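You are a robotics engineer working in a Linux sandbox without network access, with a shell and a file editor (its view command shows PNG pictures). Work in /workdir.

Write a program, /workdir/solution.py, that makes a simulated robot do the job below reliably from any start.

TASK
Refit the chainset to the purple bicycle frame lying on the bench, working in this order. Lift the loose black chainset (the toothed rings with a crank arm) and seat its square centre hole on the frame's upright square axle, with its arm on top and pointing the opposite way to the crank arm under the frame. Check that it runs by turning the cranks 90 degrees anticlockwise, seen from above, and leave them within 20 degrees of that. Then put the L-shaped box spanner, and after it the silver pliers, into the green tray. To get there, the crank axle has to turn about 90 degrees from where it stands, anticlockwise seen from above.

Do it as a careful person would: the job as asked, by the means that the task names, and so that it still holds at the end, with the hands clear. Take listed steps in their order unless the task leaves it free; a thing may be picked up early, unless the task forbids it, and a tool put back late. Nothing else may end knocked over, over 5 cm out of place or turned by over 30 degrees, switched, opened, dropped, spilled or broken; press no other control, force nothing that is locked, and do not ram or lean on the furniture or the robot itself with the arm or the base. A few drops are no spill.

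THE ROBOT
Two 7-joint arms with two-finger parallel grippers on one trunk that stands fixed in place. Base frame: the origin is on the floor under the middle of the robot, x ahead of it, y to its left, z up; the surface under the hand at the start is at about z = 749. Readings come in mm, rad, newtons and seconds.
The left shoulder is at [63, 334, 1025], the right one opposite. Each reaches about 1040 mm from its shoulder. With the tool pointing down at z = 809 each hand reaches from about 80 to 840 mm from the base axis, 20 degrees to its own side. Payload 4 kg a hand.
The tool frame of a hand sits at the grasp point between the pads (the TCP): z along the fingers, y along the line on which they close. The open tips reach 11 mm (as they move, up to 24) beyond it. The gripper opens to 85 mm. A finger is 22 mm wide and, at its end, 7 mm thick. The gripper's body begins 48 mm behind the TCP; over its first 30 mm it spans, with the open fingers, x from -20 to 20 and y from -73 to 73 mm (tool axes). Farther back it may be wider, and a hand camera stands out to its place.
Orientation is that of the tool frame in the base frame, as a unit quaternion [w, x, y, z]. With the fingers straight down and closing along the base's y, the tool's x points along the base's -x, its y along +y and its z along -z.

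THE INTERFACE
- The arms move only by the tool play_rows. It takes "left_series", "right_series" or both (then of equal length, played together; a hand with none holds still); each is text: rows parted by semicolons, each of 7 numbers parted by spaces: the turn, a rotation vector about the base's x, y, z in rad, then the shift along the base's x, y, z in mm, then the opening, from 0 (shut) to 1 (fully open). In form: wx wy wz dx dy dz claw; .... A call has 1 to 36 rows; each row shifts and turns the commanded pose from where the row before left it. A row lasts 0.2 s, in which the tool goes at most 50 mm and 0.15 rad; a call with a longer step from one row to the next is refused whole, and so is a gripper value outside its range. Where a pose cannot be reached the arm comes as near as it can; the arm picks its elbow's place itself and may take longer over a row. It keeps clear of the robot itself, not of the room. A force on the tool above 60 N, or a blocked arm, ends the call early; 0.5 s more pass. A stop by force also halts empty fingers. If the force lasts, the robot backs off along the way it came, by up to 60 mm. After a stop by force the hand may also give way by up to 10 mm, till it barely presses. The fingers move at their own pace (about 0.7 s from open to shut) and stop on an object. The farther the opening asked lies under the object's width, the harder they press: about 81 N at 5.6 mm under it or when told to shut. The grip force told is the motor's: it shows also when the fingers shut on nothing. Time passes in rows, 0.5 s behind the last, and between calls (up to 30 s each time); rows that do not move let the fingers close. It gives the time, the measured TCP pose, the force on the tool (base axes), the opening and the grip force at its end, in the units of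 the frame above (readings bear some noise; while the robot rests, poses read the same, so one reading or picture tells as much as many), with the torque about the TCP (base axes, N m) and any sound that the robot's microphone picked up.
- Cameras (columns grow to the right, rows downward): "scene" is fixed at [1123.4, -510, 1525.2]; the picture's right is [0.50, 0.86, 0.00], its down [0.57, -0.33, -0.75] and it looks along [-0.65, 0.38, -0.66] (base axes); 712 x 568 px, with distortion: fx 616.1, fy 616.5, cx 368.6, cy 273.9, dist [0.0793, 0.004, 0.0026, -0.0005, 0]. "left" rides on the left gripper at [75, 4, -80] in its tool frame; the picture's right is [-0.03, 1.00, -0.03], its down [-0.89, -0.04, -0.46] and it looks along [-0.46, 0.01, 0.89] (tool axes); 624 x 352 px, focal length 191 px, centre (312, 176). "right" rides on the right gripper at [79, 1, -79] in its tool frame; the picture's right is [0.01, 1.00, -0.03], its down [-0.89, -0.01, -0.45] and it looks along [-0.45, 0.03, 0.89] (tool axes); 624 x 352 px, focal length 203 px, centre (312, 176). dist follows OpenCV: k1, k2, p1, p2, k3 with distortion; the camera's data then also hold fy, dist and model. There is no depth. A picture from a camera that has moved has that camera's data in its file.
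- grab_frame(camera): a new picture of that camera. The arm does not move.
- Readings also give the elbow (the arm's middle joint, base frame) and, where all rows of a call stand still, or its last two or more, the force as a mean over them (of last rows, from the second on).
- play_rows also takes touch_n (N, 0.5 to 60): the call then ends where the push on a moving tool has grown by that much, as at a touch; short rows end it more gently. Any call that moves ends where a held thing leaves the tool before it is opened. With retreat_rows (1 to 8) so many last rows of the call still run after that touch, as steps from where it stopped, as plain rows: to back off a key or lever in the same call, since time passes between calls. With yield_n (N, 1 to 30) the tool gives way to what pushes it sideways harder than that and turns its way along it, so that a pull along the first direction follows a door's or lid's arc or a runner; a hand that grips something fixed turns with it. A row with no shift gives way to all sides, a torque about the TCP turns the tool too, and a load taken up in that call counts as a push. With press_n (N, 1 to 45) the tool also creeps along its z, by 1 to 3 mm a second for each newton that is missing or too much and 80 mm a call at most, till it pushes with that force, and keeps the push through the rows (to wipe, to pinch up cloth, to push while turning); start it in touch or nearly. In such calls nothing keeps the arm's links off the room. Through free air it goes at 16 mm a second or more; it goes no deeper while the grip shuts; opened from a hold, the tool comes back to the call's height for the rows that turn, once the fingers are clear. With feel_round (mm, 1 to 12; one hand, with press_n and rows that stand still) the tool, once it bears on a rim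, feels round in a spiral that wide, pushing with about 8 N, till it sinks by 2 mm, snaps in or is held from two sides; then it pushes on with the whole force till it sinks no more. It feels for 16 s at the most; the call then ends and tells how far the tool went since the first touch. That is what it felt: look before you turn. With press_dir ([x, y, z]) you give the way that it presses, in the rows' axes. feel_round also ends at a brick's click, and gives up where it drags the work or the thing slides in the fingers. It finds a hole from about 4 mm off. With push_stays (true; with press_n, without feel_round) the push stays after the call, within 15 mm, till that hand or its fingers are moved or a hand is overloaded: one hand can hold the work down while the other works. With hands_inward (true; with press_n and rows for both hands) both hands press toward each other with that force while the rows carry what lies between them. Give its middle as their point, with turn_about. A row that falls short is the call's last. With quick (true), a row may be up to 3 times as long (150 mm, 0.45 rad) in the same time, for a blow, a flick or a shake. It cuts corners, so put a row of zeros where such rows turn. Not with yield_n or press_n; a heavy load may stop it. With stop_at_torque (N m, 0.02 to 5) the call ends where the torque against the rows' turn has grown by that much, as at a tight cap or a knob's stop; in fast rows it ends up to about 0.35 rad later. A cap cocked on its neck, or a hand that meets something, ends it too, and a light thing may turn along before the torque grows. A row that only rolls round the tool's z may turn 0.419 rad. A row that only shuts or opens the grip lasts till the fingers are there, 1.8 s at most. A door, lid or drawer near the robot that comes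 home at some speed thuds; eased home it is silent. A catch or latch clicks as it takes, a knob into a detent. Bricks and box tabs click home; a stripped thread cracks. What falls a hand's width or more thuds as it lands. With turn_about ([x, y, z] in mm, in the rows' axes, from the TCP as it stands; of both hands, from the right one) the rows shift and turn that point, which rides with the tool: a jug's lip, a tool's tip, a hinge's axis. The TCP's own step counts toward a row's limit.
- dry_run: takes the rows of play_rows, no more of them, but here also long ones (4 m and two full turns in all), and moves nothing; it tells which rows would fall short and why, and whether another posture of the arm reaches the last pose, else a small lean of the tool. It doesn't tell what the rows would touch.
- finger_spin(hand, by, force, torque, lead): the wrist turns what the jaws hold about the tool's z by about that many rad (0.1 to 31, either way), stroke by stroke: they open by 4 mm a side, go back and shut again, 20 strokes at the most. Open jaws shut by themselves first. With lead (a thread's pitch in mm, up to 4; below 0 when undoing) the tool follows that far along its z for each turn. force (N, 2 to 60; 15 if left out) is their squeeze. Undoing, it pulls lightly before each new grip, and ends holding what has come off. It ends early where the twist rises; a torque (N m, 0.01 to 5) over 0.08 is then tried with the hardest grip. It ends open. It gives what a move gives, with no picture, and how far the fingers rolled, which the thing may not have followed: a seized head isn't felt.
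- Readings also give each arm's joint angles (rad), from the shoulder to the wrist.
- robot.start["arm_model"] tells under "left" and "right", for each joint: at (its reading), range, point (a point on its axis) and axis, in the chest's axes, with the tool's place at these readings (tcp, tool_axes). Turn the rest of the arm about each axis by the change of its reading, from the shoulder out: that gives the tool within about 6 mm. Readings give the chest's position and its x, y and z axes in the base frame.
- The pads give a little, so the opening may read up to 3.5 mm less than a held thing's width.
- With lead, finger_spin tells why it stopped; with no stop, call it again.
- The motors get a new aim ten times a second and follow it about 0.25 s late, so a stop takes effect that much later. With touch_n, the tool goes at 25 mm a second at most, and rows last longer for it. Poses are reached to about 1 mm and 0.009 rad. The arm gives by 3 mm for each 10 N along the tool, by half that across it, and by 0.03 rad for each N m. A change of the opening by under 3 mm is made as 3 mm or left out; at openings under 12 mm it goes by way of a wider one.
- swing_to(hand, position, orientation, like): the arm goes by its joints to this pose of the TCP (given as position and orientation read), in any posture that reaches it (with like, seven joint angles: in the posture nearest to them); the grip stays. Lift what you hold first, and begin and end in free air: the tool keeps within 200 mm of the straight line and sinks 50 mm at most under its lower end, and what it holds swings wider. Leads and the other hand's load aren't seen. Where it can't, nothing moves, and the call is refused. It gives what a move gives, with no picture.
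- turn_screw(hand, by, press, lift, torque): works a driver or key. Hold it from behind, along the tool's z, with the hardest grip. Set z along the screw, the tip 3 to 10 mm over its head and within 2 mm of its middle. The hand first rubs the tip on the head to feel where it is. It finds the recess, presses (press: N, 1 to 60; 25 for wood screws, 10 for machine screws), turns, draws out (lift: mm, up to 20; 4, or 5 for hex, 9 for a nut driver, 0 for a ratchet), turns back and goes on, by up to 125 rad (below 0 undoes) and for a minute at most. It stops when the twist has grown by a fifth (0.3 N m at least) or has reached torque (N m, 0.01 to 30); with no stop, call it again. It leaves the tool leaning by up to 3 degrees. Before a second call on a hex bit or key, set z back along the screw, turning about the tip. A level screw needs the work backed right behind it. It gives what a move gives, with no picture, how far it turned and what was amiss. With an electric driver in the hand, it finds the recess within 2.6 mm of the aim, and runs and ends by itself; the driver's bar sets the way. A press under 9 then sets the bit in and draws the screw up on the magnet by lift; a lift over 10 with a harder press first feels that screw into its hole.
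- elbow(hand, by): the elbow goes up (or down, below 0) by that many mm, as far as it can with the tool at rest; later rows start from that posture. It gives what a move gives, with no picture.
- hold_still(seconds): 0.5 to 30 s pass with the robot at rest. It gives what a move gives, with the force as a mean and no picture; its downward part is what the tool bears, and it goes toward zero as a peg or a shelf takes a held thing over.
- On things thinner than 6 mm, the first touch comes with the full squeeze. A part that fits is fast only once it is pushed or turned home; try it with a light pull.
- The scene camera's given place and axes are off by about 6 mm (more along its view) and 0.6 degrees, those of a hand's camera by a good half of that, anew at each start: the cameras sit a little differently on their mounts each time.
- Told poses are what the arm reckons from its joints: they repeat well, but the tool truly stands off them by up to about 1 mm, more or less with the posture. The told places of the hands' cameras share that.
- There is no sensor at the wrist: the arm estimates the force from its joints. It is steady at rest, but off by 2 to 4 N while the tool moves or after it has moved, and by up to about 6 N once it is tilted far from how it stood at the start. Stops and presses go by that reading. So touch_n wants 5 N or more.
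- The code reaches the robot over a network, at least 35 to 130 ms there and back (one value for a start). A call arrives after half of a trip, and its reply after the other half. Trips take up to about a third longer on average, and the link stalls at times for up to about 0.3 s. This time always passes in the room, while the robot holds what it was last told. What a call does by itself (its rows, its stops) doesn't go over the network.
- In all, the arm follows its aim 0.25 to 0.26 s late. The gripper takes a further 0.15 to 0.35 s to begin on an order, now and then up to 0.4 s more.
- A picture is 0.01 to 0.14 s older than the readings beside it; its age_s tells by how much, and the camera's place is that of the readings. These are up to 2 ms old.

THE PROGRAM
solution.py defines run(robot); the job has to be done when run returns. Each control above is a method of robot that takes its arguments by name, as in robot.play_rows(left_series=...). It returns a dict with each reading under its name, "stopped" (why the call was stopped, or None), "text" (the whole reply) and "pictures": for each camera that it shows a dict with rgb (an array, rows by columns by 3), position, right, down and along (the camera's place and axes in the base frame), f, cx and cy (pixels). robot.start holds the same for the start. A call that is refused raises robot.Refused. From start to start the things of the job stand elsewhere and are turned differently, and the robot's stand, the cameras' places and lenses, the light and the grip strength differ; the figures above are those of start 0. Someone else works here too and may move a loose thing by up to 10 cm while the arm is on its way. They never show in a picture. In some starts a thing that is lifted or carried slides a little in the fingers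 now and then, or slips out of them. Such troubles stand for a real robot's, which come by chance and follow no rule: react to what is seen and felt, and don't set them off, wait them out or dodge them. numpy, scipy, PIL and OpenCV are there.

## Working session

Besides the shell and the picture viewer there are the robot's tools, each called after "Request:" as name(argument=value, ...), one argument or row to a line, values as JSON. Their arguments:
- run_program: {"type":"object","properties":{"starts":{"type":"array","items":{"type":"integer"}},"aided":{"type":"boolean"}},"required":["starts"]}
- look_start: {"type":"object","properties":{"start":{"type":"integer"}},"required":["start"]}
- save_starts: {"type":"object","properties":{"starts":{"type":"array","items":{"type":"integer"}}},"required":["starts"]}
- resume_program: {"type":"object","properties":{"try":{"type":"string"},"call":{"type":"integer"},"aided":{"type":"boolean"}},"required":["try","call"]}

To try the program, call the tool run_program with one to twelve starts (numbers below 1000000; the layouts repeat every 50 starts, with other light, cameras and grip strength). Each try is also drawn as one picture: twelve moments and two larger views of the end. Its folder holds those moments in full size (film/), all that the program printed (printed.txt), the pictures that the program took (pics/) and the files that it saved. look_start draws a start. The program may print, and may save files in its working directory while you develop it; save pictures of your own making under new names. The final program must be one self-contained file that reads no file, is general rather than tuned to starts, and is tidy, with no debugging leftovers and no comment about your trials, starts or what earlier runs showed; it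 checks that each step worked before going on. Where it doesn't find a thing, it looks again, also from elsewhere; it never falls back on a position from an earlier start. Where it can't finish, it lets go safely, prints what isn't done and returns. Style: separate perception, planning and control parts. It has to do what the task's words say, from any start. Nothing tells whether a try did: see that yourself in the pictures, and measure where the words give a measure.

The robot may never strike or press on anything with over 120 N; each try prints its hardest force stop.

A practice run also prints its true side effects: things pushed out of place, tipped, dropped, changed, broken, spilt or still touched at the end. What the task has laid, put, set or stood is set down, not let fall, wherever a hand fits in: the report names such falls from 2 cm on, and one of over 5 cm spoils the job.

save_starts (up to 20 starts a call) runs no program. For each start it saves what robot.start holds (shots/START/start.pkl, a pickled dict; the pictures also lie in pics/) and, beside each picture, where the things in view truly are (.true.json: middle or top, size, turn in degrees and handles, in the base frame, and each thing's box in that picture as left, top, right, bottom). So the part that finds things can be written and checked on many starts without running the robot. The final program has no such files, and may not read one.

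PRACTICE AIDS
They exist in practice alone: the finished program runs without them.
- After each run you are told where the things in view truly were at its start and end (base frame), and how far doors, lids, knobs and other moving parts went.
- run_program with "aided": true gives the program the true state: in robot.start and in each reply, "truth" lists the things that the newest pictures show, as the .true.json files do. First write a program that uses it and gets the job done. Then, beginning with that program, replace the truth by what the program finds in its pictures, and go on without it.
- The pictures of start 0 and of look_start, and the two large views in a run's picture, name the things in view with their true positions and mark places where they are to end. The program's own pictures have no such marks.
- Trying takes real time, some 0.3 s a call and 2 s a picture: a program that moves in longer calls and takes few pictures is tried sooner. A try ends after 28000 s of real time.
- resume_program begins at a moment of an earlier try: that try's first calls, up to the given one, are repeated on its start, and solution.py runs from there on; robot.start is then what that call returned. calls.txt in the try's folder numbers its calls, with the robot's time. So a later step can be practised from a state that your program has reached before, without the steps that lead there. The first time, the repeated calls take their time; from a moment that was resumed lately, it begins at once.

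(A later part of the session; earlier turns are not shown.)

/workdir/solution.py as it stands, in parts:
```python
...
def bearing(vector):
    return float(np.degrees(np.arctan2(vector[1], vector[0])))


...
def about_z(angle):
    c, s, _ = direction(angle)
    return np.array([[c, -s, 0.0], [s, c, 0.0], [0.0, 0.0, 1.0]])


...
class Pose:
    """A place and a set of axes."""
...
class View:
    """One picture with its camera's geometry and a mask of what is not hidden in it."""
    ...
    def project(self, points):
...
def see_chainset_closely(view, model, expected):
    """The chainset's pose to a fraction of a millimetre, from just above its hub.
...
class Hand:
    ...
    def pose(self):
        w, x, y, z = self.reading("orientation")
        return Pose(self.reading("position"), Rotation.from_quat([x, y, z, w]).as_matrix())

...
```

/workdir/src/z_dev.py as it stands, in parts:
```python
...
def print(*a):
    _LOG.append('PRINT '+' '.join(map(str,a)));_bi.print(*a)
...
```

View /workdir/v/a.png

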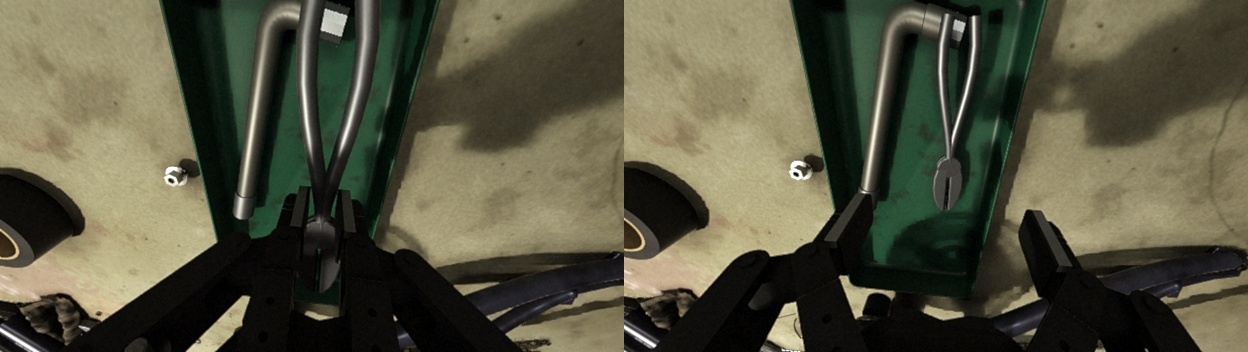

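Request:
run_program(
  starts=[40,41,42,43,44,45,46,47,48,49],
)

```text
start 40: the program ran to its end; ended at 227 s after 112 calls; force stops 0; side effects: none; picture: runs/037_start40/film.png
truly, at the start (base frame, mm): crank axle middle [719.0, 13.0, 814.0], turned to 0.1 degrees (shut 0.0, open 360.0); box spanner middle [363.0, -239.0, 759.0], turned -98.0 degrees; tool tray middle [525.0, 228.0, 767.0], turned -53.0 degrees; pliers middle [500.0, -267.0, 752.0], turned 178.0 degrees; pliers handle middle [503.0, -275.0, 752.0], turned to -0.0 degrees (shut -6.0, open 32.0); chainset middle [656.0, -210.0, 820.0], turned -100.0 degrees; duct tape middle [644.0, -288.0, 771.0], turned -102.0 degrees; crank bolt middle [524.0, -5.0, 758.0], turned -92.0 degrees
truly, at the end (base frame, mm): crank axle middle [762.0, 56.0, 814.0], turned to 98.3 degrees (shut 0.0, open 360.0); box spanner middle [524.0, 213.0, 763.0], turned -52.0 degrees; tool tray middle [525.0, 228.0, 767.0], turned -53.0 degrees; pliers middle [573.0, 212.0, 756.0], turned 40.0 degrees; derailleur cage middle [556.0, 562.0, 872.0], turned to -0.0 degrees (shut 0.0, open 70.0); pedal middle [399.0, -708.0, 758.0], turned 29.0 degrees; grease brush middle [537.0, -755.0, 753.0], turned -74.0 degrees; pedal platform middle [426.0, -757.0, 758.0], turned to 0.0 degrees (shut 0.0, open 360.0)
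truly, parts that move: crank axle turns from 0 (shut) to 360 (open) degrees: 0.1 at the start, 0.1 to 98.3 on the way, 98.3 at the end; pliers handle turns from -6 (shut) to 32 (open) degrees: -0 at the start, -6 to -0 on the way, -6 at the end; pedal platform turns from 0 (shut) to 360 (open) degrees: 0 at the start, 0 to 0 on the way, 0 at the end; swing arm turns from 0 (shut) to 4 (open) degrees: -0 at the start, -0 to -0 on the way, -0 at the end; derailleur cage turns from 0 (shut) to 70 (open) degrees: -0 at the start, -0 to -0 on the way, -0 at the end; ninth length of chain turns from -100 (shut) to 100 (open) degrees: -0 at the start, -0 to -0 on the way, -0 at the end; tenth length of chain turns from -100 (shut) to 100 (open) degrees: -0 at the start, -0 to -0 on the way, -0 at the end; eighth length of chain turns from -100 (shut) to 100 (open) degrees: 0 at the start, 0 to 0 on the way, 0 at the end
Done: getting the arms ready
Done: seating the chainset
Done: turning the cranks
Done: putting the box spanner into the tray
Done: putting the pliers into the tray

start 41: the program ran to its end; ended at 191 s after 94 calls; force stops 0; side effects: none; picture: runs/037_start41/film.png
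truly, at the start (base frame, mm): crank axle middle [729.0, 87.0, 811.0], turned to 0.0 degrees (shut 0.0, open 360.0); box spanner middle [397.0, -194.0, 756.0], turned -93.0 degrees; tool tray middle [534.0, 191.0, 763.0], turned 171.0 degrees; pliers middle [485.0, -414.0, 748.0], turned 140.0 degrees; chainset middle [635.0, -144.0, 817.0], turned -102.0 degrees
truly, at the end (base frame, mm): crank axle middle [769.0, 131.0, 810.0], turned to 94.5 degrees (shut 0.0, open 360.0); box spanner middle [507.0, 253.0, 760.0], turned 4.0 degrees; tool tray middle [534.0, 191.0, 763.0], turned 171.0 degrees; pliers middle [484.0, 177.0, 752.0], turned 83.0 degrees; derailleur cage middle [521.0, 621.0, 869.0], turned to -0.0 degrees (shut 0.0, open 70.0); pedal middle [508.0, -657.0, 754.0], turned 10.0 degrees; spare pedal middle [379.0, -644.0, 754.0], turned 6.0 degrees; pedal platform middle [518.0, -712.0, 754.0], turned to 0.0 degrees (shut 0.0, open 360.0); swing arm middle [735.0, 369.0, 846.0], turned to -0.0 degrees (shut 0.0, open 4.0); spare pedal platform middle [385.0, -699.0, 754.0], turned to 0.0 degrees (shut 0.0, open 360.0)
truly, parts that move: crank axle turns from 0 (shut) to 360 (open) degrees: 0 at the start, 0 to 94.5 on the way, 94.5 at the end; pedal platform turns from 0 (shut) to 360 (open) degrees: 0 at the start, 0 to 0 on the way, 0 at the end; pliers handle turns from -6 (shut) to 32 (open) degrees: -0 at the start, -6 to -0 on the way, -6 at the end; spare pedal platform turns from 0 (shut) to 360 (open) degrees: 0 at the start, 0 to 0 on the way, 0 at the end; swing arm turns from 0 (shut) to 4 (open) degrees: -0 at the start, -0 to -0 on the way, -0 at the end; eighth length of chain turns from -100 (shut) to 100 (open) degrees: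 0 at the start, 0 to 0 on the way, 0 at the end; seventh length of chain turns from -100 (shut) to 100 (open) degrees: 0 at the start, 0 to 0 on the way, 0 at the end; sixth length of chain turns from -100 (shut) to 100 (open) degrees: -0 at the start, -0 to -0 on the way, -0 at the end
Done: getting the arms ready
Done: seating the chainset
Done: turning the cranks
Done: putting the box spanner into the tray
Done: putting the pliers into the tray

start 42: the program ran to its end; ended at 429 s after 200 calls; force stops 0; side effects: none; picture: runs/037_start42/film.png
truly, at the start (base frame, mm): crank axle middle [721.0, -45.0, 822.0], turned to 4.5 degrees (shut 0.0, open 360.0); box spanner middle [356.0, -291.0, 767.0], turned -100.0 degrees; tool tray middle [477.0, 347.0, 774.0], turned 71.0 degrees; pliers middle [338.0, -507.0, 759.0], turned -10.0 degrees; crank bolt middle [509.0, -80.0, 766.0], turned -99.0 degrees; chainset middle [632.0, -268.0, 828.0], turned -79.0 degrees; pliers handle middle [336.0, -499.0, 760.0], turned to -0.0 degrees (shut -6.0, open 32.0); swing arm middle [754.0, 234.0, 857.0], turned to -0.0 degrees (shut 0.0, open 4.0); duct tape middle [646.0, -337.0, 778.0], turned -79.0 degrees
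truly, at the end (base frame, mm): crank axle middle [762.0, -2.0, 822.0], turned to 100.2 degrees (shut 0.0, open 360.0); box spanner middle [464.0, 335.0, 771.0], turned -109.0 degrees; tool tray middle [477.0, 347.0, 774.0], turned 71.0 degrees; pliers middle [490.0, 307.0, 763.0], turned 163.0 degrees; derailleur cage middle [568.0, 507.0, 880.0], turned to -0.0 degrees (shut 0.0, open 70.0); pedal middle [464.0, -708.0, 765.0], turned 12.0 degrees; pedal platform middle [476.0, -762.0, 765.0], turned to 0.0 degrees (shut 0.0, open 360.0); spare pedal middle [377.0, -724.0, 765.0], turned -49.0 degrees
truly, parts that move: crank axle turns from 0 (shut) to 360 (open) degrees: 4.5 at the start, 4.5 to 100.3 on the way, 100.2 at the end; pliers handle turns from -6 (shut) to 32 (open) degrees: -0 at the start, -6 to -0 on the way, -6 at the end; swing arm turns from 0 (shut) to 4 (open) degrees: -0 at the start, -0 to -0 on the way, -0 at the end; pedal platform turns from 0 (shut) to 360 (open) degrees: 0 at the start, 0 to 0 on the way, 0 at the end; derailleur cage turns from 0 (shut) to 70 (open) degrees: -0 at the start, -0 to -0 on the way, -0 at the end; ninth length of chain turns from -100 (shut) to 100 (open) degrees: -0 at the start, -0 to -0 on the way, -0 at the end; tenth length of chain turns from -100 (shut) to 100 (open) degrees: -0 at the start, -0 to -0 on the way, -0 at the end; eighth length of chain turns from -100 (shut) to 100 (open) degrees: 0 at the start, 0 to 0 on the way, 0 at the end
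Done: getting the arms ready
Done: seating the chainset
Done: turning the cranks
Done: putting the box spanner into the tray
Setback: the right arm stopped: stopped in row 5 (right hand): the held thing left the tool; the commanded pose is now the measured one
Setback: the fingers shut to 0 mm, which does not fit the thing
Setback: the left arm stopped: stopped in row 5 (left hand): the held thing left the tool; the commanded pose is now the measured one
Done: putting the pliers into the tray

start 43: the program ran to its end; ended at 242 s after 117 calls; force stops 0; side effects: none; picture: runs/037_start43/film.png
truly, at the start (base frame, mm): crank axle middle [648.0, -8.0, 823.0], turned to 0.0 degrees (shut 0.0, open 360.0); box spanner middle [298.0, -268.0, 768.0], turned -97.0 degrees; tool tray middle [493.0, 172.0, 776.0], turned 163.0 degrees; pliers middle [397.0, -176.0, 761.0], turned -172.0 degrees; swing arm middle [673.0, 273.0, 859.0], turned to -0.0 degrees (shut 0.0, open 4.0); crank bolt middle [447.0, -34.0, 767.0], turned -88.0 degrees; pliers handle middle [402.0, -183.0, 761.0], turned to -0.0 degrees (shut -6.0, open 32.0); chainset middle [563.0, -210.0, 829.0], turned -95.0 degrees
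truly, at the end (base frame, mm): crank axle middle [691.0, 32.0, 823.0], turned to 93.1 degrees (shut 0.0, open 360.0); box spanner middle [484.0, 228.0, 772.0], turned -6.0 degrees; tool tray middle [493.0, 172.0, 776.0], turned 163.0 degrees; pliers middle [436.0, 156.0, 765.0], turned -106.0 degrees; derailleur cage middle [475.0, 538.0, 881.0], turned to -0.0 degrees (shut 0.0, open 70.0); swing arm middle [673.0, 273.0, 859.0], turned to -0.0 degrees (shut 0.0, open 4.0)
truly, parts that move: crank axle turns from 0 (shut) to 360 (open) degrees: 0 at the start, 0 to 93.1 on the way, 93.1 at the end; swing arm turns from 0 (shut) to 4 (open) degrees: -0 at the start, -0 to -0 on the way, -0 at the end; pliers handle turns from -6 (shut) to 32 (open) degrees: -0 at the start, -6 to -0 on the way, -6 at the end; derailleur cage turns from 0 (shut) to 70 (open) degrees: -0 at the start, -0 to -0 on the way, -0 at the end; fifth length of chain turns from -100 (shut) to 100 (open) degrees: -0 at the start, -0 to -0 on the way, -0 at the end; third length of chain turns from -100 (shut) to 100 (open) degrees: -0 at the start, -0 to -0 on the way, -0 at the end; sixth length of chain turns from -100 (shut) to 100 (open) degrees: -0 at the start, -0 to -0 on the way, -0 at the end; ninth length of chain turns from -100 (shut) to 100 (open) degrees: -0 at the start, -0 to -0 on the way, -0 at the end
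Done: getting the arms ready
Done: seating the chainset
Done: turning the cranks
Done: putting the box spanner into the tray
Setback: the right arm stopped: stopped in row 5 (right hand): the held thing left the tool; the commanded pose is now the measured one
Done: putting the pliers into the tray

start 44: the program ran to its end; ended at 237 s after 115 calls; force stops 0; side effects: none; picture: runs/037_start44/film.png
truly, at the start (base frame, mm): crank axle middle [671.0, 74.0, 816.0], turned to 4.5 degrees (shut 0.0, open 360.0); box spanner middle [325.0, -196.0, 761.0], turned -96.0 degrees; tool tray middle [495.0, 195.0, 769.0], turned 179.0 degrees; pliers middle [420.0, -435.0, 754.0], turned -88.0 degrees; crank bolt middle [464.0, 35.0, 760.0], turned -95.0 degrees; swing arm middle [684.0, 356.0, 852.0], turned to -0.0 degrees (shut 0.0, open 4.0); chainset middle [599.0, -109.0, 822.0], turned -90.0 degrees
truly, at the end (base frame, mm): crank axle middle [710.0, 118.0, 816.0], turned to 96.8 degrees (shut 0.0, open 360.0); box spanner middle [440.0, 184.0, 765.0], turned -14.0 degrees; tool tray middle [495.0, 195.0, 769.0], turned 179.0 degrees; pliers middle [467.0, 228.0, 758.0], turned -90.0 degrees; derailleur cage middle [481.0, 615.0, 874.0], turned to -0.0 degrees (shut 0.0, open 70.0); pedal middle [458.0, -652.0, 760.0], turned 7.0 degrees; swing arm middle [685.0, 356.0, 852.0], turned to -0.0 degrees (shut 0.0, open 4.0); grease brush middle [533.0, -685.0, 755.0], turned -64.0 degrees; pedal platform middle [465.0, -707.0, 760.0], turned to 0.0 degrees (shut 0.0, open 360.0); spare pedal middle [365.0, -654.0, 760.0], turned 4.0 degrees; spare pedal platform middle [368.0, -709.0, 760.0], turned to 0.0 degrees (shut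 0.0, open 360.0)
truly, parts that move: crank axle turns from 0 (shut) to 360 (open) degrees: 4.5 at the start, 4.5 to 96.8 on the way, 96.8 at the end; swing arm turns from 0 (shut) to 4 (open) degrees: -0 at the start, -0 to -0 on the way, -0 at the end; pedal platform turns from 0 (shut) to 360 (open) degrees: 0 at the start, 0 to 0 on the way, 0 at the end; pliers handle turns from -6 (shut) to 32 (open) degrees: -0 at the start, -6 to -0 on the way, -6 at the end; spare pedal platform turns from 0 (shut) to 360 (open) degrees: 0 at the start, 0 to 0 on the way, 0 at the end; eighth length of chain turns from -100 (shut) to 100 (open) degrees: 0 at the start, 0 to 0 on the way, 0 at the end; seventh length of chain turns from -100 (shut) to 100 (open) degrees: 0 at the start, 0 to 0 on the way, 0 at the end; sixth length of chain turns from -100 (shut) to 100 (open) degrees: -0 at the start, -0 to -0 on the way, -0 at the end
Done: getting the arms ready
Done: seating the chainset
Done: turning the cranks
Setback: the right arm stopped: stopped in row 8 (right hand): the held thing left the tool; the commanded pose is now the measured one
Done: putting the box spanner into the tray
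Done: putting the pliers into the tray

start 45: the program ran to its end; ended at 216 s after 110 calls; force stops 0; side effects: none; picture: runs/037_start45/film.png
truly, at the start (base frame, mm): crank axle middle [649.0, 174.0, 818.0], turned to 4.4 degrees (shut 0.0, open 360.0); box spanner middle [344.0, -141.0, 763.0], turned -88.0 degrees; tool tray middle [349.0, 437.0, 771.0], turned -79.0 degrees; pliers middle [610.0, -276.0, 756.0], turned 42.0 degrees; chainset middle [586.0, -25.0, 824.0], turned -98.0 degrees; duct tape middle [588.0, -97.0, 775.0], turned -98.0 degrees; crank bolt middle [475.0, 107.0, 762.0], turned -82.0 degrees; pliers handle middle [602.0, -273.0, 756.0], turned to -0.0 degrees (shut -6.0, open 32.0); swing arm middle [623.0, 455.0, 854.0], turned to -0.0 degrees (shut 0.0, open 4.0)
truly, at the end (base frame, mm): crank axle middle [680.0, 224.0, 818.0], turned to 98.4 degrees (shut 0.0, open 360.0); box spanner middle [341.0, 428.0, 767.0], turned -79.0 degrees; tool tray middle [349.0, 437.0, 771.0], turned -79.0 degrees; pliers middle [383.0, 409.0, 760.0], turned 13.0 degrees; derailleur cage middle [384.0, 683.0, 876.0], turned to -0.0 degrees (shut 0.0, open 70.0); swing arm middle [623.0, 455.0, 854.0], turned to -0.0 degrees (shut 0.0, open 4.0); pedal middle [509.0, -602.0, 762.0], turned -1.0 degrees; pedal platform middle [508.0, -657.0, 762.0], turned to 0.0 degrees (shut 0.0, open 360.0); spare pedal middle [401.0, -518.0, 762.0], turned -44.0 degrees; spare pedal platform middle [362.0, -559.0, 762.0], turned to 0.0 degrees (shut 0.0, open 360.0); pliers handle middle [380.0, 416.0, 760.0], turned to -6.0 degrees (shut -6.0, open 32.0); chainset middle [603.0, 204.0, 935.0], turned 15.0 degrees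; rack bolt middle [525.0, -770.0, 759.0], turned -70.0 degrees; rack bolt middle [482.0, -771.0, 759.0], turned -82.0 degrees; grease brush middle [704.0, -598.0, 757.0], turned -54.0 degrees; bicycle chain middle [682.0, 663.0, 755.0], turned -84.0 degrees
truly, parts that move: crank axle turns from 0 (shut) to 360 (open) degrees: 4.4 at the start, 4.4 to 98.4 on the way, 98.4 at the end; pliers handle turns from -6 (shut) to 32 (open) degrees: -0 at the start, -6 to -0 on the way, -6 at the end; swing arm turns from 0 (shut) to 4 (open) degrees: -0 at the start, -0 to -0 on the way, -0 at the end; pedal platform turns from 0 (shut) to 360 (open) degrees: 0 at the start, 0 to 0 on the way, 0 at the end; spare pedal platform turns from 0 (shut) to 360 (open) degrees: 0 at the start, 0 to 0 on the way, 0 at the end; eighth length of chain turns from -100 (shut) to 100 (open) degrees: 0 at the start, 0 to 0 on the way, 0 at the end; sixth length of chain turns from -100 (shut) to 100 (open) degrees: -0 at the start, -0 to -0 on the way, -0 at the end; ninth length of chain turns from -100 (shut) to 100 (open) degrees: -0 at the start, -0 to -0 on the way, -0 at the end
Done: getting the arms ready
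Done: seating the chainset
Done: turning the cranks
Done: putting the box spanner into the tray
Done: putting the pliers into the tray

start 46: the program ran to its end; ended at 373 s after 178 calls; force stops 0; side effects: none; picture: runs/037_start46/film.png
truly, at the start (base frame, mm): crank axle middle [679.0, -7.0, 808.0], turned to 4.5 degrees (shut 0.0, open 360.0); box spanner middle [310.0, -245.0, 753.0], turned -101.0 degrees; tool tray middle [506.0, 206.0, 761.0], turned -49.0 degrees; pliers middle [299.0, -468.0, 746.0], turned -21.0 degrees; crank bolt middle [475.0, -40.0, 752.0], turned -92.0 degrees; chainset middle [576.0, -245.0, 814.0], turned -91.0 degrees
truly, at the end (base frame, mm): crank axle middle [721.0, 33.0, 808.0], turned to 97.2 degrees (shut 0.0, open 360.0); box spanner middle [507.0, 191.0, 757.0], turned -49.0 degrees; tool tray middle [506.0, 206.0, 761.0], turned -49.0 degrees; pliers middle [555.0, 191.0, 750.0], turned 43.0 degrees; grease brush middle [494.0, -723.0, 747.0], turned -126.0 degrees; pedal middle [355.0, -659.0, 752.0], turned 3.0 degrees; bearing cone middle [664.0, -610.0, 747.0], turned -57.0 degrees; pedal platform middle [357.0, -714.0, 752.0], turned to 0.0 degrees (shut 0.0, open 360.0)
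truly, parts that move: crank axle turns from 0 (shut) to 360 (open) degrees: 4.5 at the start, 4.5 to 97.2 on the way, 97.2 at the end; pedal platform turns from 0 (shut) to 360 (open) degrees: 0 at the start, 0 to 0 on the way, 0 at the end; swing arm turns from 0 (shut) to 4 (open) degrees: -0 at the start, -0 to -0 on the way, -0 at the end; derailleur cage turns from 0 (shut) to 70 (open) degrees: -0 at the start, -0 to -0 on the way, -0 at the end; ninth length of chain turns from -100 (shut) to 100 (open) degrees: -0 at the start, -0 to -0 on the way, -0 at the end; tenth length of chain turns from -100 (shut) to 100 (open) degrees: -0 at the start, -0 to -0 on the way, -0 at the end; eighth length of chain turns from -100 (shut) to 100 (open) degrees: 0 at the start, 0 to 0 on the way, 0 at the end; eleventh length of chain turns from -100 (shut) to 100 (open) degrees: 0 at the start, 0 to 0 on the way, 0 at the end
Done: getting the arms ready
Done: seating the chainset
Done: turning the cranks
Done: putting the box spanner into the tray
Setback: the right arm stopped: stopped in row 15 (right hand): the held thing left the tool; the commanded pose is now the measured one
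Setback: the right arm stopped: stopped in row 5 (right hand): the held thing left the tool; the commanded pose is now the measured one
Setback: the right arm stopped: stopped in row 6 (right hand): the held thing left the tool; the commanded pose is now the measured one
Setback: the right arm stopped: stopped in row 14 (right hand): the held thing left the tool; the commanded pose is now the measured one
Done: putting the pliers into the tray

start 47: the program ran to its end; ended at 183 s after 93 calls; force stops 0; side effects: none; picture: runs/037_start47/film.png
truly, at the start (base frame, mm): crank axle middle [720.0, 119.0, 818.0], turned to 4.6 degrees (shut 0.0, open 360.0); box spanner middle [387.0, -168.0, 761.0], turned -93.0 degrees; tool tray middle [578.0, 318.0, 768.0], turned 16.0 degrees; pliers middle [518.0, -142.0, 753.0], turned 1.0 degrees; pliers handle middle [514.0, -134.0, 753.0], turned to -0.0 degrees (shut -6.0, open 32.0); chainset middle [675.0, -104.0, 822.0], turned -105.0 degrees; duct tape middle [646.0, -177.0, 772.0], turned -103.0 degrees; crank bolt middle [538.0, 70.0, 760.0], turned -95.0 degrees
truly, at the end (base frame, mm): crank axle middle [756.0, 167.0, 817.0], turned to 98.8 degrees (shut 0.0, open 360.0); box spanner middle [562.0, 261.0, 765.0], turned -151.0 degrees; tool tray middle [579.0, 316.0, 768.0], turned 16.0 degrees; pliers middle [527.0, 327.0, 757.0], turned -70.0 degrees; pedal middle [515.0, -586.0, 759.0], turned 0.0 degrees; pedal platform middle [515.0, -642.0, 759.0], turned to 0.0 degrees (shut 0.0, open 360.0); swing arm middle [721.0, 402.0, 854.0], turned to -0.0 degrees (shut 0.0, open 4.0); spare pedal middle [384.0, -565.0, 759.0], turned -50.0 degrees; spare pedal platform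 middle [341.0, -601.0, 759.0], turned to 0.0 degrees (shut 0.0, open 360.0)
truly, parts that move: crank axle turns from 0 (shut) to 360 (open) degrees: 4.6 at the start, 4.6 to 98.8 on the way, 98.8 at the end; pliers handle turns from -6 (shut) to 32 (open) degrees: -0 at the start, -2 to -0 on the way, -2 at the end; pedal platform turns from 0 (shut) to 360 (open) degrees: 0 at the start, 0 to 0 on the way, 0 at the end; spare pedal platform turns from 0 (shut) to 360 (open) degrees: 0 at the start, 0 to 0 on the way, 0 at the end; swing arm turns from 0 (shut) to 4 (open) degrees: -0 at the start, -0 to -0 on the way, -0 at the end; eighth length of chain turns from -100 (shut) to 100 (open) degrees: 0 at the start, 0 to 0 on the way, 0 at the end; ninth length of chain turns from -100 (shut) to 100 (open) degrees: -0 at the start, -0 to -0 on the way, -0 at the end; thirteenth length of chain turns from -100 (shut) to 100 (open) degrees: -0 at the start, -0 to -0 on the way, -0 at the end
Done: getting the arms ready
Done: seating the chainset
Done: turning the cranks
Done: putting the box spanner into the tray
Done: putting the pliers into the tray

start 48: the program ran to its end; ended at 273 s after 131 calls; force stops 0; side effects: none; picture: runs/037_start48/film.png
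truly, at the start (base frame, mm): crank axle middle [675.0, 18.0, 823.0], turned to 0.0 degrees (shut 0.0, open 360.0); box spanner middle [311.0, -222.0, 768.0], turned -100.0 degrees; tool tray middle [433.0, 388.0, 776.0], turned 67.0 degrees; pliers middle [372.0, -521.0, 761.0], turned -73.0 degrees; derailleur cage middle [533.0, 572.0, 882.0], turned to -0.0 degrees (shut 0.0, open 70.0); chainset middle [604.0, -187.0, 829.0], turned -115.0 degrees; duct tape middle [575.0, -251.0, 780.0], turned -115.0 degrees; crank bolt middle [480.0, -1.0, 767.0], turned -97.0 degrees
truly, at the end (base frame, mm): crank axle middle [720.0, 54.0, 823.0], turned to 91.9 degrees (shut 0.0, open 360.0); box spanner middle [421.0, 384.0, 772.0], turned -113.0 degrees; tool tray middle [433.0, 388.0, 776.0], turned 67.0 degrees; pliers middle [443.0, 341.0, 765.0], turned -20.0 degrees; derailleur cage middle [533.0, 572.0, 882.0], turned to -0.0 degrees (shut 0.0, open 70.0); pedal middle [415.0, -692.0, 767.0], turned -46.0 degrees; bearing cone middle [661.0, -646.0, 762.0], turned -152.0 degrees; pedal platform middle [375.0, -730.0, 767.0], turned to 0.0 degrees (shut 0.0, open 360.0); pliers handle middle [444.0, 348.0, 765.0], turned to -6.0 degrees (shut -6.0, open 32.0); grease brush middle [548.0, -776.0, 762.0], turned -42.0 degrees; swing arm middle [715.0, 297.0, 859.0], turned to -0.0 degrees (shut 0.0, open 4.0)
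truly, parts that move: crank axle turns from 0 (shut) to 360 (open) degrees: 0 at the start, -0.1 to 91.9 on the way, 91.9 at the end; derailleur cage turns from 0 (shut) to 70 (open) degrees: -0 at the start, -0 to -0 on the way, -0 at the end; pliers handle turns from -6 (shut) to 32 (open) degrees: -0 at the start, -6 to -0 on the way, -6 at the end; pedal platform turns from 0 (shut) to 360 (open) degrees: 0 at the start, 0 to 0 on the way, 0 at the end; swing arm turns from 0 (shut) to 4 (open) degrees: -0 at the start, -0 to -0 on the way, -0 at the end; ninth length of chain turns from -100 (shut) to 100 (open) degrees: -0 at the start, -0 to -0 on the way, -0 at the end; tenth length of chain turns from -100 (shut) to 100 (open) degrees: -0 at the start, -0 to -0 on the way, -0 at the end; eighth length of chain turns from -100 (shut) to 100 (open) degrees: 0 at the start, 0 to 0 on the way, 0 at the end
Done: getting the arms ready
Done: seating the chainset
Done: turning the cranks
Done: putting the box spanner into the tray
Setback: the right arm stopped: stopped in row 8 (right hand): the held thing left the tool; the commanded pose is now the measured one
Done: putting the pliers into the tray

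start 49: the program ran to its end; ended at 238 s after 115 calls; force stops 0; side effects: none; picture: runs/037_start49/film.png
truly, at the start (base frame, mm): crank axle middle [739.0, 67.0, 817.0], turned to 4.5 degrees (shut 0.0, open 360.0); box spanner middle [391.0, -201.0, 762.0], turned -96.0 degrees; tool tray middle [612.0, 273.0, 770.0], turned 118.0 degrees; pliers middle [517.0, -242.0, 755.0], turned -3.0 degrees; crank bolt middle [532.0, 19.0, 761.0], turned -91.0 degrees; pliers handle middle [514.0, -234.0, 755.0], turned to -0.0 degrees (shut -6.0, open 32.0); chainset middle [651.0, -137.0, 823.0], turned -94.0 degrees; swing arm middle [754.0, 348.0, 853.0], turned to -0.0 degrees (shut 0.0, open 4.0); duct tape middle [641.0, -213.0, 774.0], turned -97.0 degrees
truly, at the end (base frame, mm): crank axle middle [777.0, 111.0, 817.0], turned to 98.0 degrees (shut 0.0, open 360.0); box spanner middle [623.0, 324.0, 766.0], turned -49.0 degrees; tool tray middle [612.0, 273.0, 770.0], turned 118.0 degrees; pliers middle [610.0, 225.0, 759.0], turned 31.0 degrees; pedal middle [551.0, -633.0, 761.0], turned -34.0 degrees; spare pedal middle [415.0, -614.0, 761.0], turned 1.0 degrees; pedal platform middle [520.0, -679.0, 761.0], turned to 0.0 degrees (shut 0.0, open 360.0); spare pedal platform middle [416.0, -670.0, 761.0], turned to 0.0 degrees (shut 0.0, open 360.0); swing arm middle [754.0, 348.0, 853.0], turned to -0.0 degrees (shut 0.0, open 4.0)
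truly, parts that move: crank axle turns from 0 (shut) to 360 (open) degrees: 4.5 at the start, 4.5 to 98 on the way, 98 at the end; pliers handle turns from -6 (shut) to 32 (open) degrees: -0 at the start, -6 to -0 on the way, -6 at the end; swing arm turns from 0 (shut) to 4 (open) degrees: -0 at the start, -0 to -0 on the way, -0 at the end; pedal platform turns from 0 (shut) to 360 (open) degrees: 0 at the start, 0 to 0 on the way, 0 at the end; spare pedal platform turns from 0 (shut) to 360 (open) degrees: 0 at the start, 0 to 0 on the way, 0 at the end; derailleur cage turns from 0 (shut) to 70 (open) degrees: -0 at the start, -0 to -0 on the way, -0 at the end; eighth length of chain turns from -100 (shut) to 100 (open) degrees: 0 at the start, 0 to 0 on the way, 0 at the end; seventh length of chain turns from -100 (shut) to 100 (open) degrees: 0 at the start, 0 to 0 on the way, 0 at the end
Done: getting the arms ready
Done: seating the chainset
Done: turning the cranks
Done: putting the box spanner into the tray
Done: putting the pliers into the tray
```

```bash
cd /workdir && python3 - <<'P'
import cv2,glob,json,numpy as np
def grid(ims,n):
    while len(ims)%n: ims.append(ims[0]*0)
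    return np.vstack([np.hstack(ims[i:i+n]) for i in range(0,len(ims),n)])
def lab(im,t):
    im=im.copy();cv2.putText(im,t,(6,22),0,0.7,(0,255,255),2);return im
last=[]
for s in range(40,50):
    f=sorted(glob.glob(f'runs/037_start{s}/pics/*.png'))
    last.append(lab(cv2.resize(cv2.imread(f[-1]),None,fx=.75,fy=.75,interpolation=cv2.INTER_AREA),str(s)))
cv2.imwrite('v/a.png',grid(last,3))
# tools' middles in the tray's frame
D={40:((525,228,-53),(524,213),(573,212)),41:((534,191,171),(507,253),(484,177)),42:((477,347,71),(464,335),(490,307)),
43:((493,172,163),(484,228),(436,156)),44:((495,195,179),(440,184),(467,228)),45:((349,437,-79),(341,428),(383,409)),
46:((506,206,-49),(507,191),(555,191)),47:((579,316,16),(562,261),(527,327)),48:((433,388,67),(421,384),(443,341)),49:((612,273,118),(623,324),(610,225))}
for s,(t,a,b) in D.items():
    c,sn=np.cos(np.radians(t[2])),np.sin(np.radians(t[2]));R=np.array([[c,sn],[-sn,c]])
    print(s,(R@(np.array(a)-t[:2])).round(),(R@(np.array(b)-t[:2])).round())
P
ls runs/037_start47 runs/037_start47/film; sed -n 1,70p runs/037_start47/calls.txt | cut -c1-110
```

```text
40 [ 11. -10.] [42. 29.]
41 [ 36. -57.] [47. 22.]
42 [-16.   8.] [-34. -25.]
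43 [ 25. -51.] [50. 32.]
44 [55. 12.] [ 29. -33.]
45 [  7. -10.] [34. 28.]
46 [12. -9.] [43. 27.]
47 [-32. -48.] [-47.  25.]
48 [-8.  9.] [-39. -28.]
49 [ 40. -34.] [-41.  24.]
runs/037_start47:
calls.txt
film
film.png
pics
printed.txt
solution.py

runs/037_start47/film:
00_0s.png
01_12s.png
02_29s.png
03_48s.png
04_62s.png
05_74s.png
06_87s.png
07_103s.png
08_121s.png
09_147s.png
10_168s.png
11_183s.png
1 2.7 s play_rows
2 5.9 s play_rows
3 9.2 s swing_to
4 12.4 s play_rows
5 12.5 s grab_frame
6 15.2 s play_rows
7 15.3 s grab_frame
8 19.6 s play_rows
9 19.6 s grab_frame
10 21.2 s play_rows
11 21.3 s grab_frame
12 22.7 s play_rows
13 22.8 s grab_frame
14 28.7 s play_rows
15 28.8 s grab_frame
16 31.4 s play_rows
17 35.4 s play_rows
18 35.5 s grab_frame
19 36.5 s play_rows
20 37.9 s play_rows
21 42.0 s play_rows
22 42.8 s play_rows
23 44.4 s play_rows
24 47.8 s play_rows
25 47.9 s grab_frame
26 51.6 s play_rows
27 51.6 s grab_frame
28 52.7 s play_rows
29 52.8 s grab_frame
30 54.0 s play_rows
31 54.1 s grab_frame
32 55.1 s play_rows
33 58.6 s play_rows
34 62.1 s play_rows
35 64.8 s play_rows
36 68.3 s play_rows
37 70.9 s play_rows
38 71.0 s grab_frame
39 74.0 s play_rows
40 75.4 s play_rows
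41 76.4 s play_rows
42 78.0 s play_rows
43 80.4 s play_rows
44 80.5 s grab_frame
45 81.6 s play_rows
46 83.0 s play_rows
47 86.5 s play_rows
48 87.3 s play_rows
49 89.1 s play_rows
50 94.7 s play_rows
51 96.1 s play_rows
52 97.5 s play_rows
53 99.0 s play_rows
54 99.1 s grab_frame
55 102.8 s play_rows
56 102.9 s grab_frame
57 105.1 s play_rows
58 105.2 s grab_frame
59 105.5 s grab_frame
60 113.3 s play_rows
61 113.4 s grab_frame
62 115.0 s play_rows
63 116.7 s play_rows
64 121.0 s play_rows
65 121.8 s play_rows
66 123.4 s play_rows
67 130.5 s play_rows
68 130.6 s grab_frame
69 131.8 s play_rows
70 136.4 s play_rows
```

View /workdir/v/a.png

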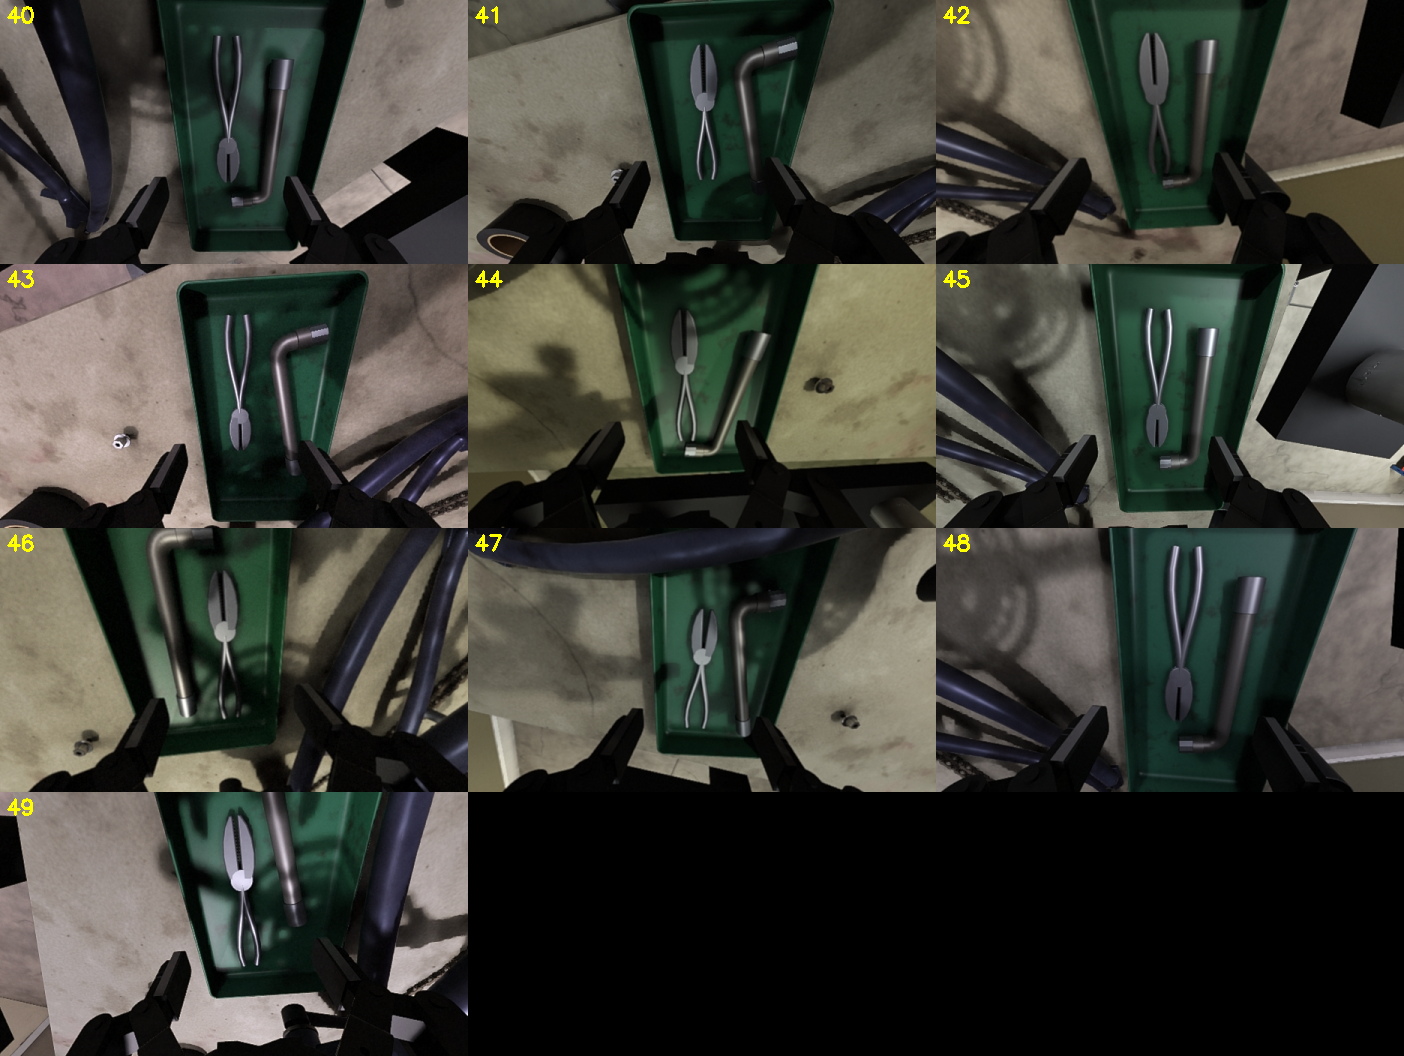

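```bash
cd /workdir && python3 - <<'P'
import cv2,glob,json,numpy as np
def grid(ims,n):
    while len(ims)%n: ims.append(ims[0]*0)
    return np.vstack([np.hstack(ims[i:i+n]) for i in range(0,len(ims),n)])
def lab(im,t):
    im=im.copy();cv2.putText(im,t,(6,22),0,0.7,(0,255,255),2);return im
# true middles of axle + lower crank at start and end, and the true turn: give the axis and the lower crank's direction
T={40:((719,13),(762,56,814),98.2),41:((729,87),(769,131,810),94.5),42:((721,-45),(762,-2,822),95.7),43:((648,-8),(691,32,823),93.1),
44:((671,74),(710,118,816),92.3),45:((649,174),(680,224,818),94.0),46:((679,-7),(721,33,808),92.7),47:((720,119),(756,167,817),94.2),
48:((675,18),(720,54,823),91.9),49:((739,67),(777,111,817),93.5)}
import solution as S
ims=[]
for s,(a,b,t) in T.items():
    R=S.about_z(t)[:2,:2];a=np.array(a,float);z=b[2];b=np.array(b[:2],float)
    c=np.linalg.solve(np.eye(2)-R,b-R@a);low=S.bearing(b-c)
    exp=S.Pose([*c,z+117],S.about_z(low+180))
    best=None
    for f in sorted(glob.glob(f'runs/037_start{s}/pics/*.png'))[3:]:
        d=json.load(open(f[:-4]+'.json'))
        if np.linalg.norm(np.array(d['position'])-exp.p)>300: continue
        d['rgb']=cv2.imread(f)[...,::-1]
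        v=S.View(d)
        px=v.project(exp.p)
        if not(100<px[0]<520 and 30<px[1]<330): continue
        n=int(f.split('/')[-1][:3])
        if 55<n<85 and best is None: best=(f,v)
    f,v=best
    seen=S.see_chainset_closely(v,S.CHAINSET_SEATED,exp)
    print(s,f.split('/')[-1],'axis',c.round(),'lower crank %.1f'%low, None if not seen else ('hub-axis',(seen.pose.p-exp.p).round(1),'arm-lower %.1f'%((seen.pose.yaw-low)%360),'slope %.1f'%seen.pose.slope))
    ims.append(lab(cv2.resize(cv2.imread(f),None,fx=.75,fy=.75,interpolation=cv2.INTER_AREA),str(s)))
cv2.imwrite('v/b.png',grid(ims,3))
P
cmp solution.py runs/037_start47/solution.py && echo same file; grep -c "held thing left" runs/037_start4*/printed.txt; grep -c "held thing left" runs/036_start*/printed.txt | grep -v ':0'
```

```text
40 058_left.png axis [722.  53.] lower crank 4.1 None
41 065_left.png axis [729. 127.] lower crank 5.0 ('hub-axis', array([-0.3, -2.6, 14.7]), 'arm-lower 174.4', 'slope 0.4')
42 060_left.png axis [722.  -5.] lower crank 4.2 None
43 062_left.png axis [651.  32.] lower crank -0.5 ('hub-axis', array([-1.5, 12.5, 18.1]), 'arm-lower 174.1', 'slope 1.6')
44 067_left.png axis [669. 115.] lower crank 4.6 ('hub-axis', array([-0.2, -3.9, 10.4]), 'arm-lower 174.4', 'slope 0.9')
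45 064_left.png axis [641. 213.] lower crank 15.2 ('hub-axis', array([ 3.5, -2.1,  0.9]), 'arm-lower 173.8', 'slope 0.6')
46 058_left.png axis [681.  33.] lower crank -0.0 ('hub-axis', array([-0.8,  0.6, 11.9]), 'arm-lower 172.8', 'slope 0.9')
47 056_left.png axis [716. 160.] lower crank 10.2 None
48 058_left.png axis [680.  58.] lower crank -5.4 None
49 064_left.png axis [737. 107.] lower crank 5.9 ('hub-axis', array([ 0.9, -3.9,  8. ]), 'arm-lower 174.2', 'slope 0.3')
same file
runs/037_start40/printed.txt:0
runs/037_start41/printed.txt:0
runs/037_start42/printed.txt:2
runs/037_start43/printed.txt:1
runs/037_start44/printed.txt:1
runs/037_start45/printed.txt:0
runs/037_start46/printed.txt:4
runs/037_start47/printed.txt:0
runs/037_start48/printed.txt:1
runs/037_start49/printed.txt:0
runs/036_start211/printed.txt:1
runs/036_start217/printed.txt:1
runs/036_start220/printed.txt:4
```

View /workdir/v/b.png

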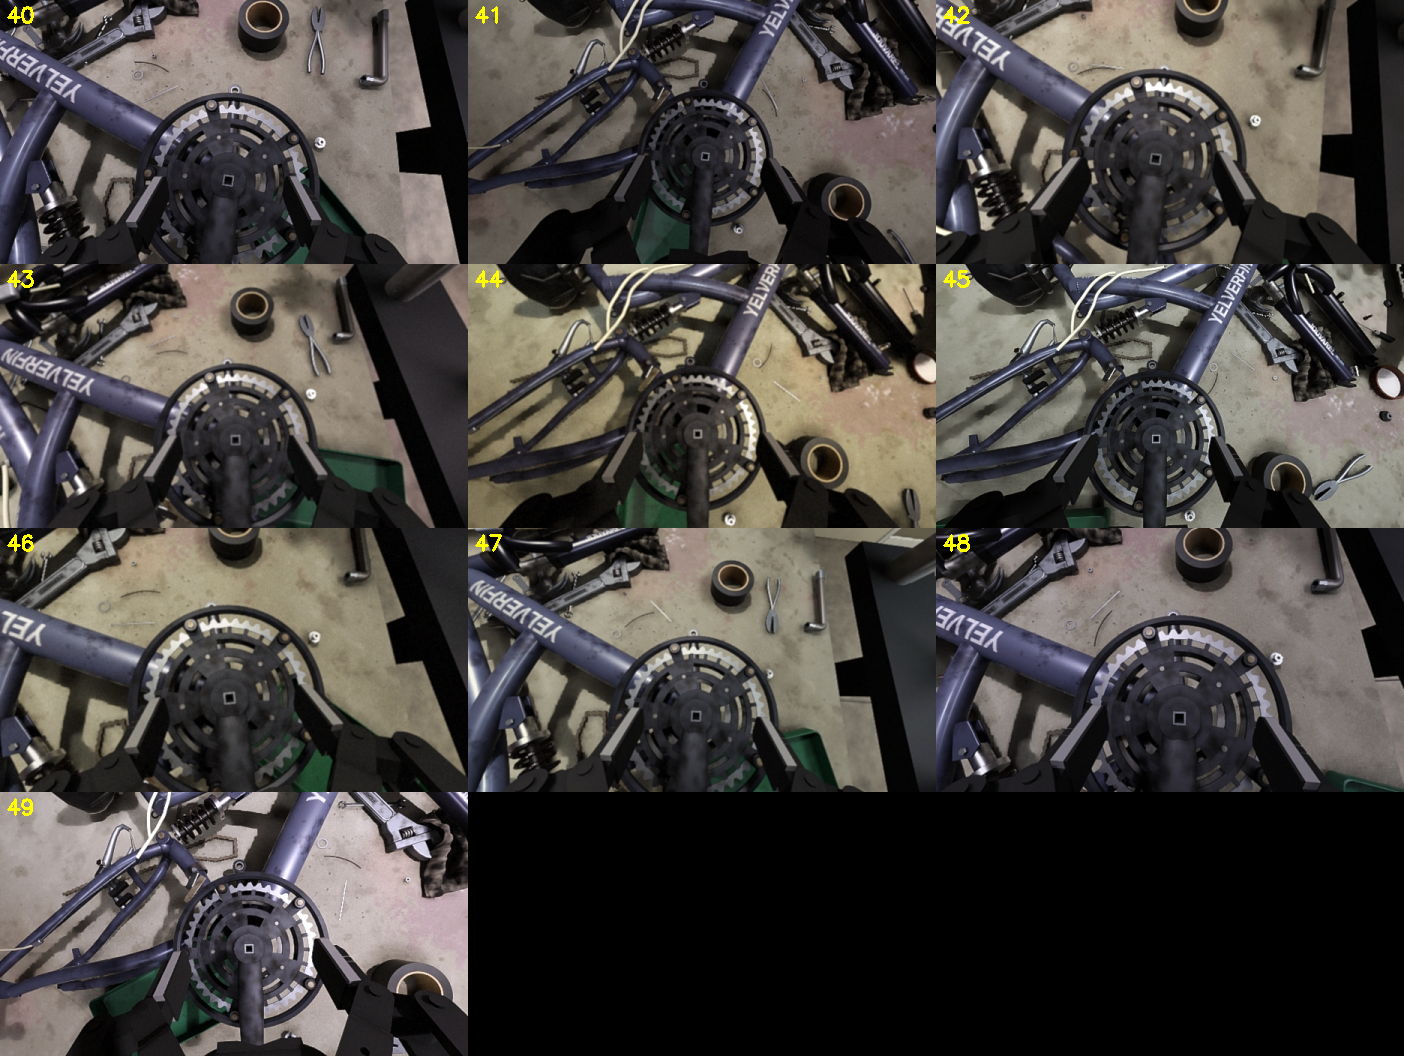

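```bash
cd /workdir && for s in 40 41 43 45; do ls runs/037_start$s/pics/*.png | xargs -n1 basename | tr '\n' ' '; echo; done; cat runs/037_start41/pics/065_left.json | tr -d ' \n'; echo; cat runs/037_start45/pics/064_left.json | tr -d ' \n'
```

```text
000_left.png 000_right.png 000_scene.png 007_left.png 009_left.png 016_right.png 019_right.png 021_right.png 024_right.png 028_right.png 036_right.png 039_right.png 041_right.png 043_right.png 050_right.png 058_left.png 070_left.png 073_left.png 075_left.png 076_right.png 079_left.png 088_left.png 095_left.png 097_left.png 098_right.png 102_right.png 104_right.png 119_right.png 123_left.png 131_left.png 137_left.png 
000_left.png 000_right.png 000_scene.png 007_left.png 010_left.png 012_left.png 015_left.png 017_left.png 020_left.png 024_left.png 033_left.png 035_left.png 037_left.png 040_left.png 047_left.png 053_left.png 065_left.png 068_left.png 070_left.png 071_right.png 074_left.png 083_left.png 090_left.png 092_left.png 093_right.png 100_right.png 110_right.png 117_right.png 
000_left.png 000_right.png 000_scene.png 007_left.png 009_left.png 016_right.png 019_right.png 021_right.png 024_right.png 028_right.png 037_right.png 039_right.png 042_right.png 044_right.png 054_right.png 062_left.png 074_left.png 077_left.png 079_left.png 080_right.png 083_left.png 092_left.png 099_left.png 101_left.png 102_right.png 108_right.png 125_left.png 126_right.png 130_right.png 138_right.png 144_right.png 
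000_left.png 000_right.png 000_scene.png 007_left.png 009_left.png 012_left.png 014_left.png 016_left.png 019_left.png 023_left.png 031_left.png 034_left.png 036_left.png 039_left.png 046_left.png 052_left.png 064_left.png 067_left.png 069_left.png 070_right.png 073_left.png 082_left.png 089_left.png 092_left.png 093_right.png 099_right.png 101_right.png 115_right.png 119_left.png 127_left.png 134_left.png 
{"position":[745.6,130.3,1155.8],"right":[0.0833,-0.9965,-0.002],"down":[-0.9935,-0.0829,-0.0785],"along":[0.078,0.0086,-0.997],"f":199.7,"cx":312.0,"cy":176.0,"age_s":0.034}
{"position":[660.3,210.4,1158.6],"right":[0.1724,-0.9825,0.0696],"down":[-0.9639,-0.1828,-0.1939],"along":[0.2032,-0.0336,-0.9786],"f":210.7,"cx":312.0,"cy":176.0,"age_s":0.094}
```

```bash
cd /workdir && cp solution.py final_solution.py && md5sum final_solution.py && cat > solution.py <<'P'
def run(robot):
    got={}
    for k in range(9):
        for cam in ("left",):
            r=robot.grab_frame(camera=cam)
            t=r.get("truth")
            items=t if isinstance(t,list) else sum((v if isinstance(v,list) else [v] for v in t.values()),[])
            for it in items:
                if isinstance(it,dict) and it.get("name") in ("chainset","crank axle"): got[it["name"]]={a:b for a,b in it.items() if a in("middle","turn","turn_deg","size","turned")}
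        if len(got)==2: break
        robot.play_rows(left_series="0 0 0 8 -25 0 1; 0 0 0 8 -25 0 1; 0 0 0 0 0 0 1")
    print("PROBE",got or str(t)[:600])
P
for s in 40 41 42 43 44 45 46 47 48 49; do echo $s $(tail -1 runs/037_start$s/calls.txt); done; cat tr.py
```

```text
73966e181244837f9b8179e841726d93  final_solution.py
40 112 227.1 s play_rows
41 94 191.4 s play_rows
42 200 428.8 s play_rows
43 117 241.9 s play_rows
44 115 236.6 s play_rows
45 110 215.6 s play_rows
46 178 373.4 s play_rows
47 93 182.8 s play_rows
48 131 273.2 s play_rows
49 115 238.2 s play_rows
import pickle,sys
d=sys.argv[1]; names=sys.argv[2].split(',')
R=pickle.load(open(f'runs/{d}/rec.pkl','rb'))
last={}
for n,name,k,r in R:
    if isinstance(r,dict) and r.get('truth'):
        for it in r['truth']:
            if it.get('name') in names:
                s=str({a:b for a,b in it.items() if a not in('name','size','box','boxes','handles') and 'box' not in a and 'pict' not in a})
                if last.get(it['name'])!=s: print(n,it['name'],s[:170])
                last[it['name']]=s
```

```bash
cd /workdir && wc -l solution.py final_solution.py && md5sum final_solution.py runs/037_start40/solution.py && ls runs | tail -4
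```

```text
   12 solution.py
 1614 final_solution.py
 1626 total
73966e181244837f9b8179e841726d93  final_solution.py
73966e181244837f9b8179e841726d93  runs/037_start40/solution.py
037_start46
037_start47
037_start48
037_start49
```

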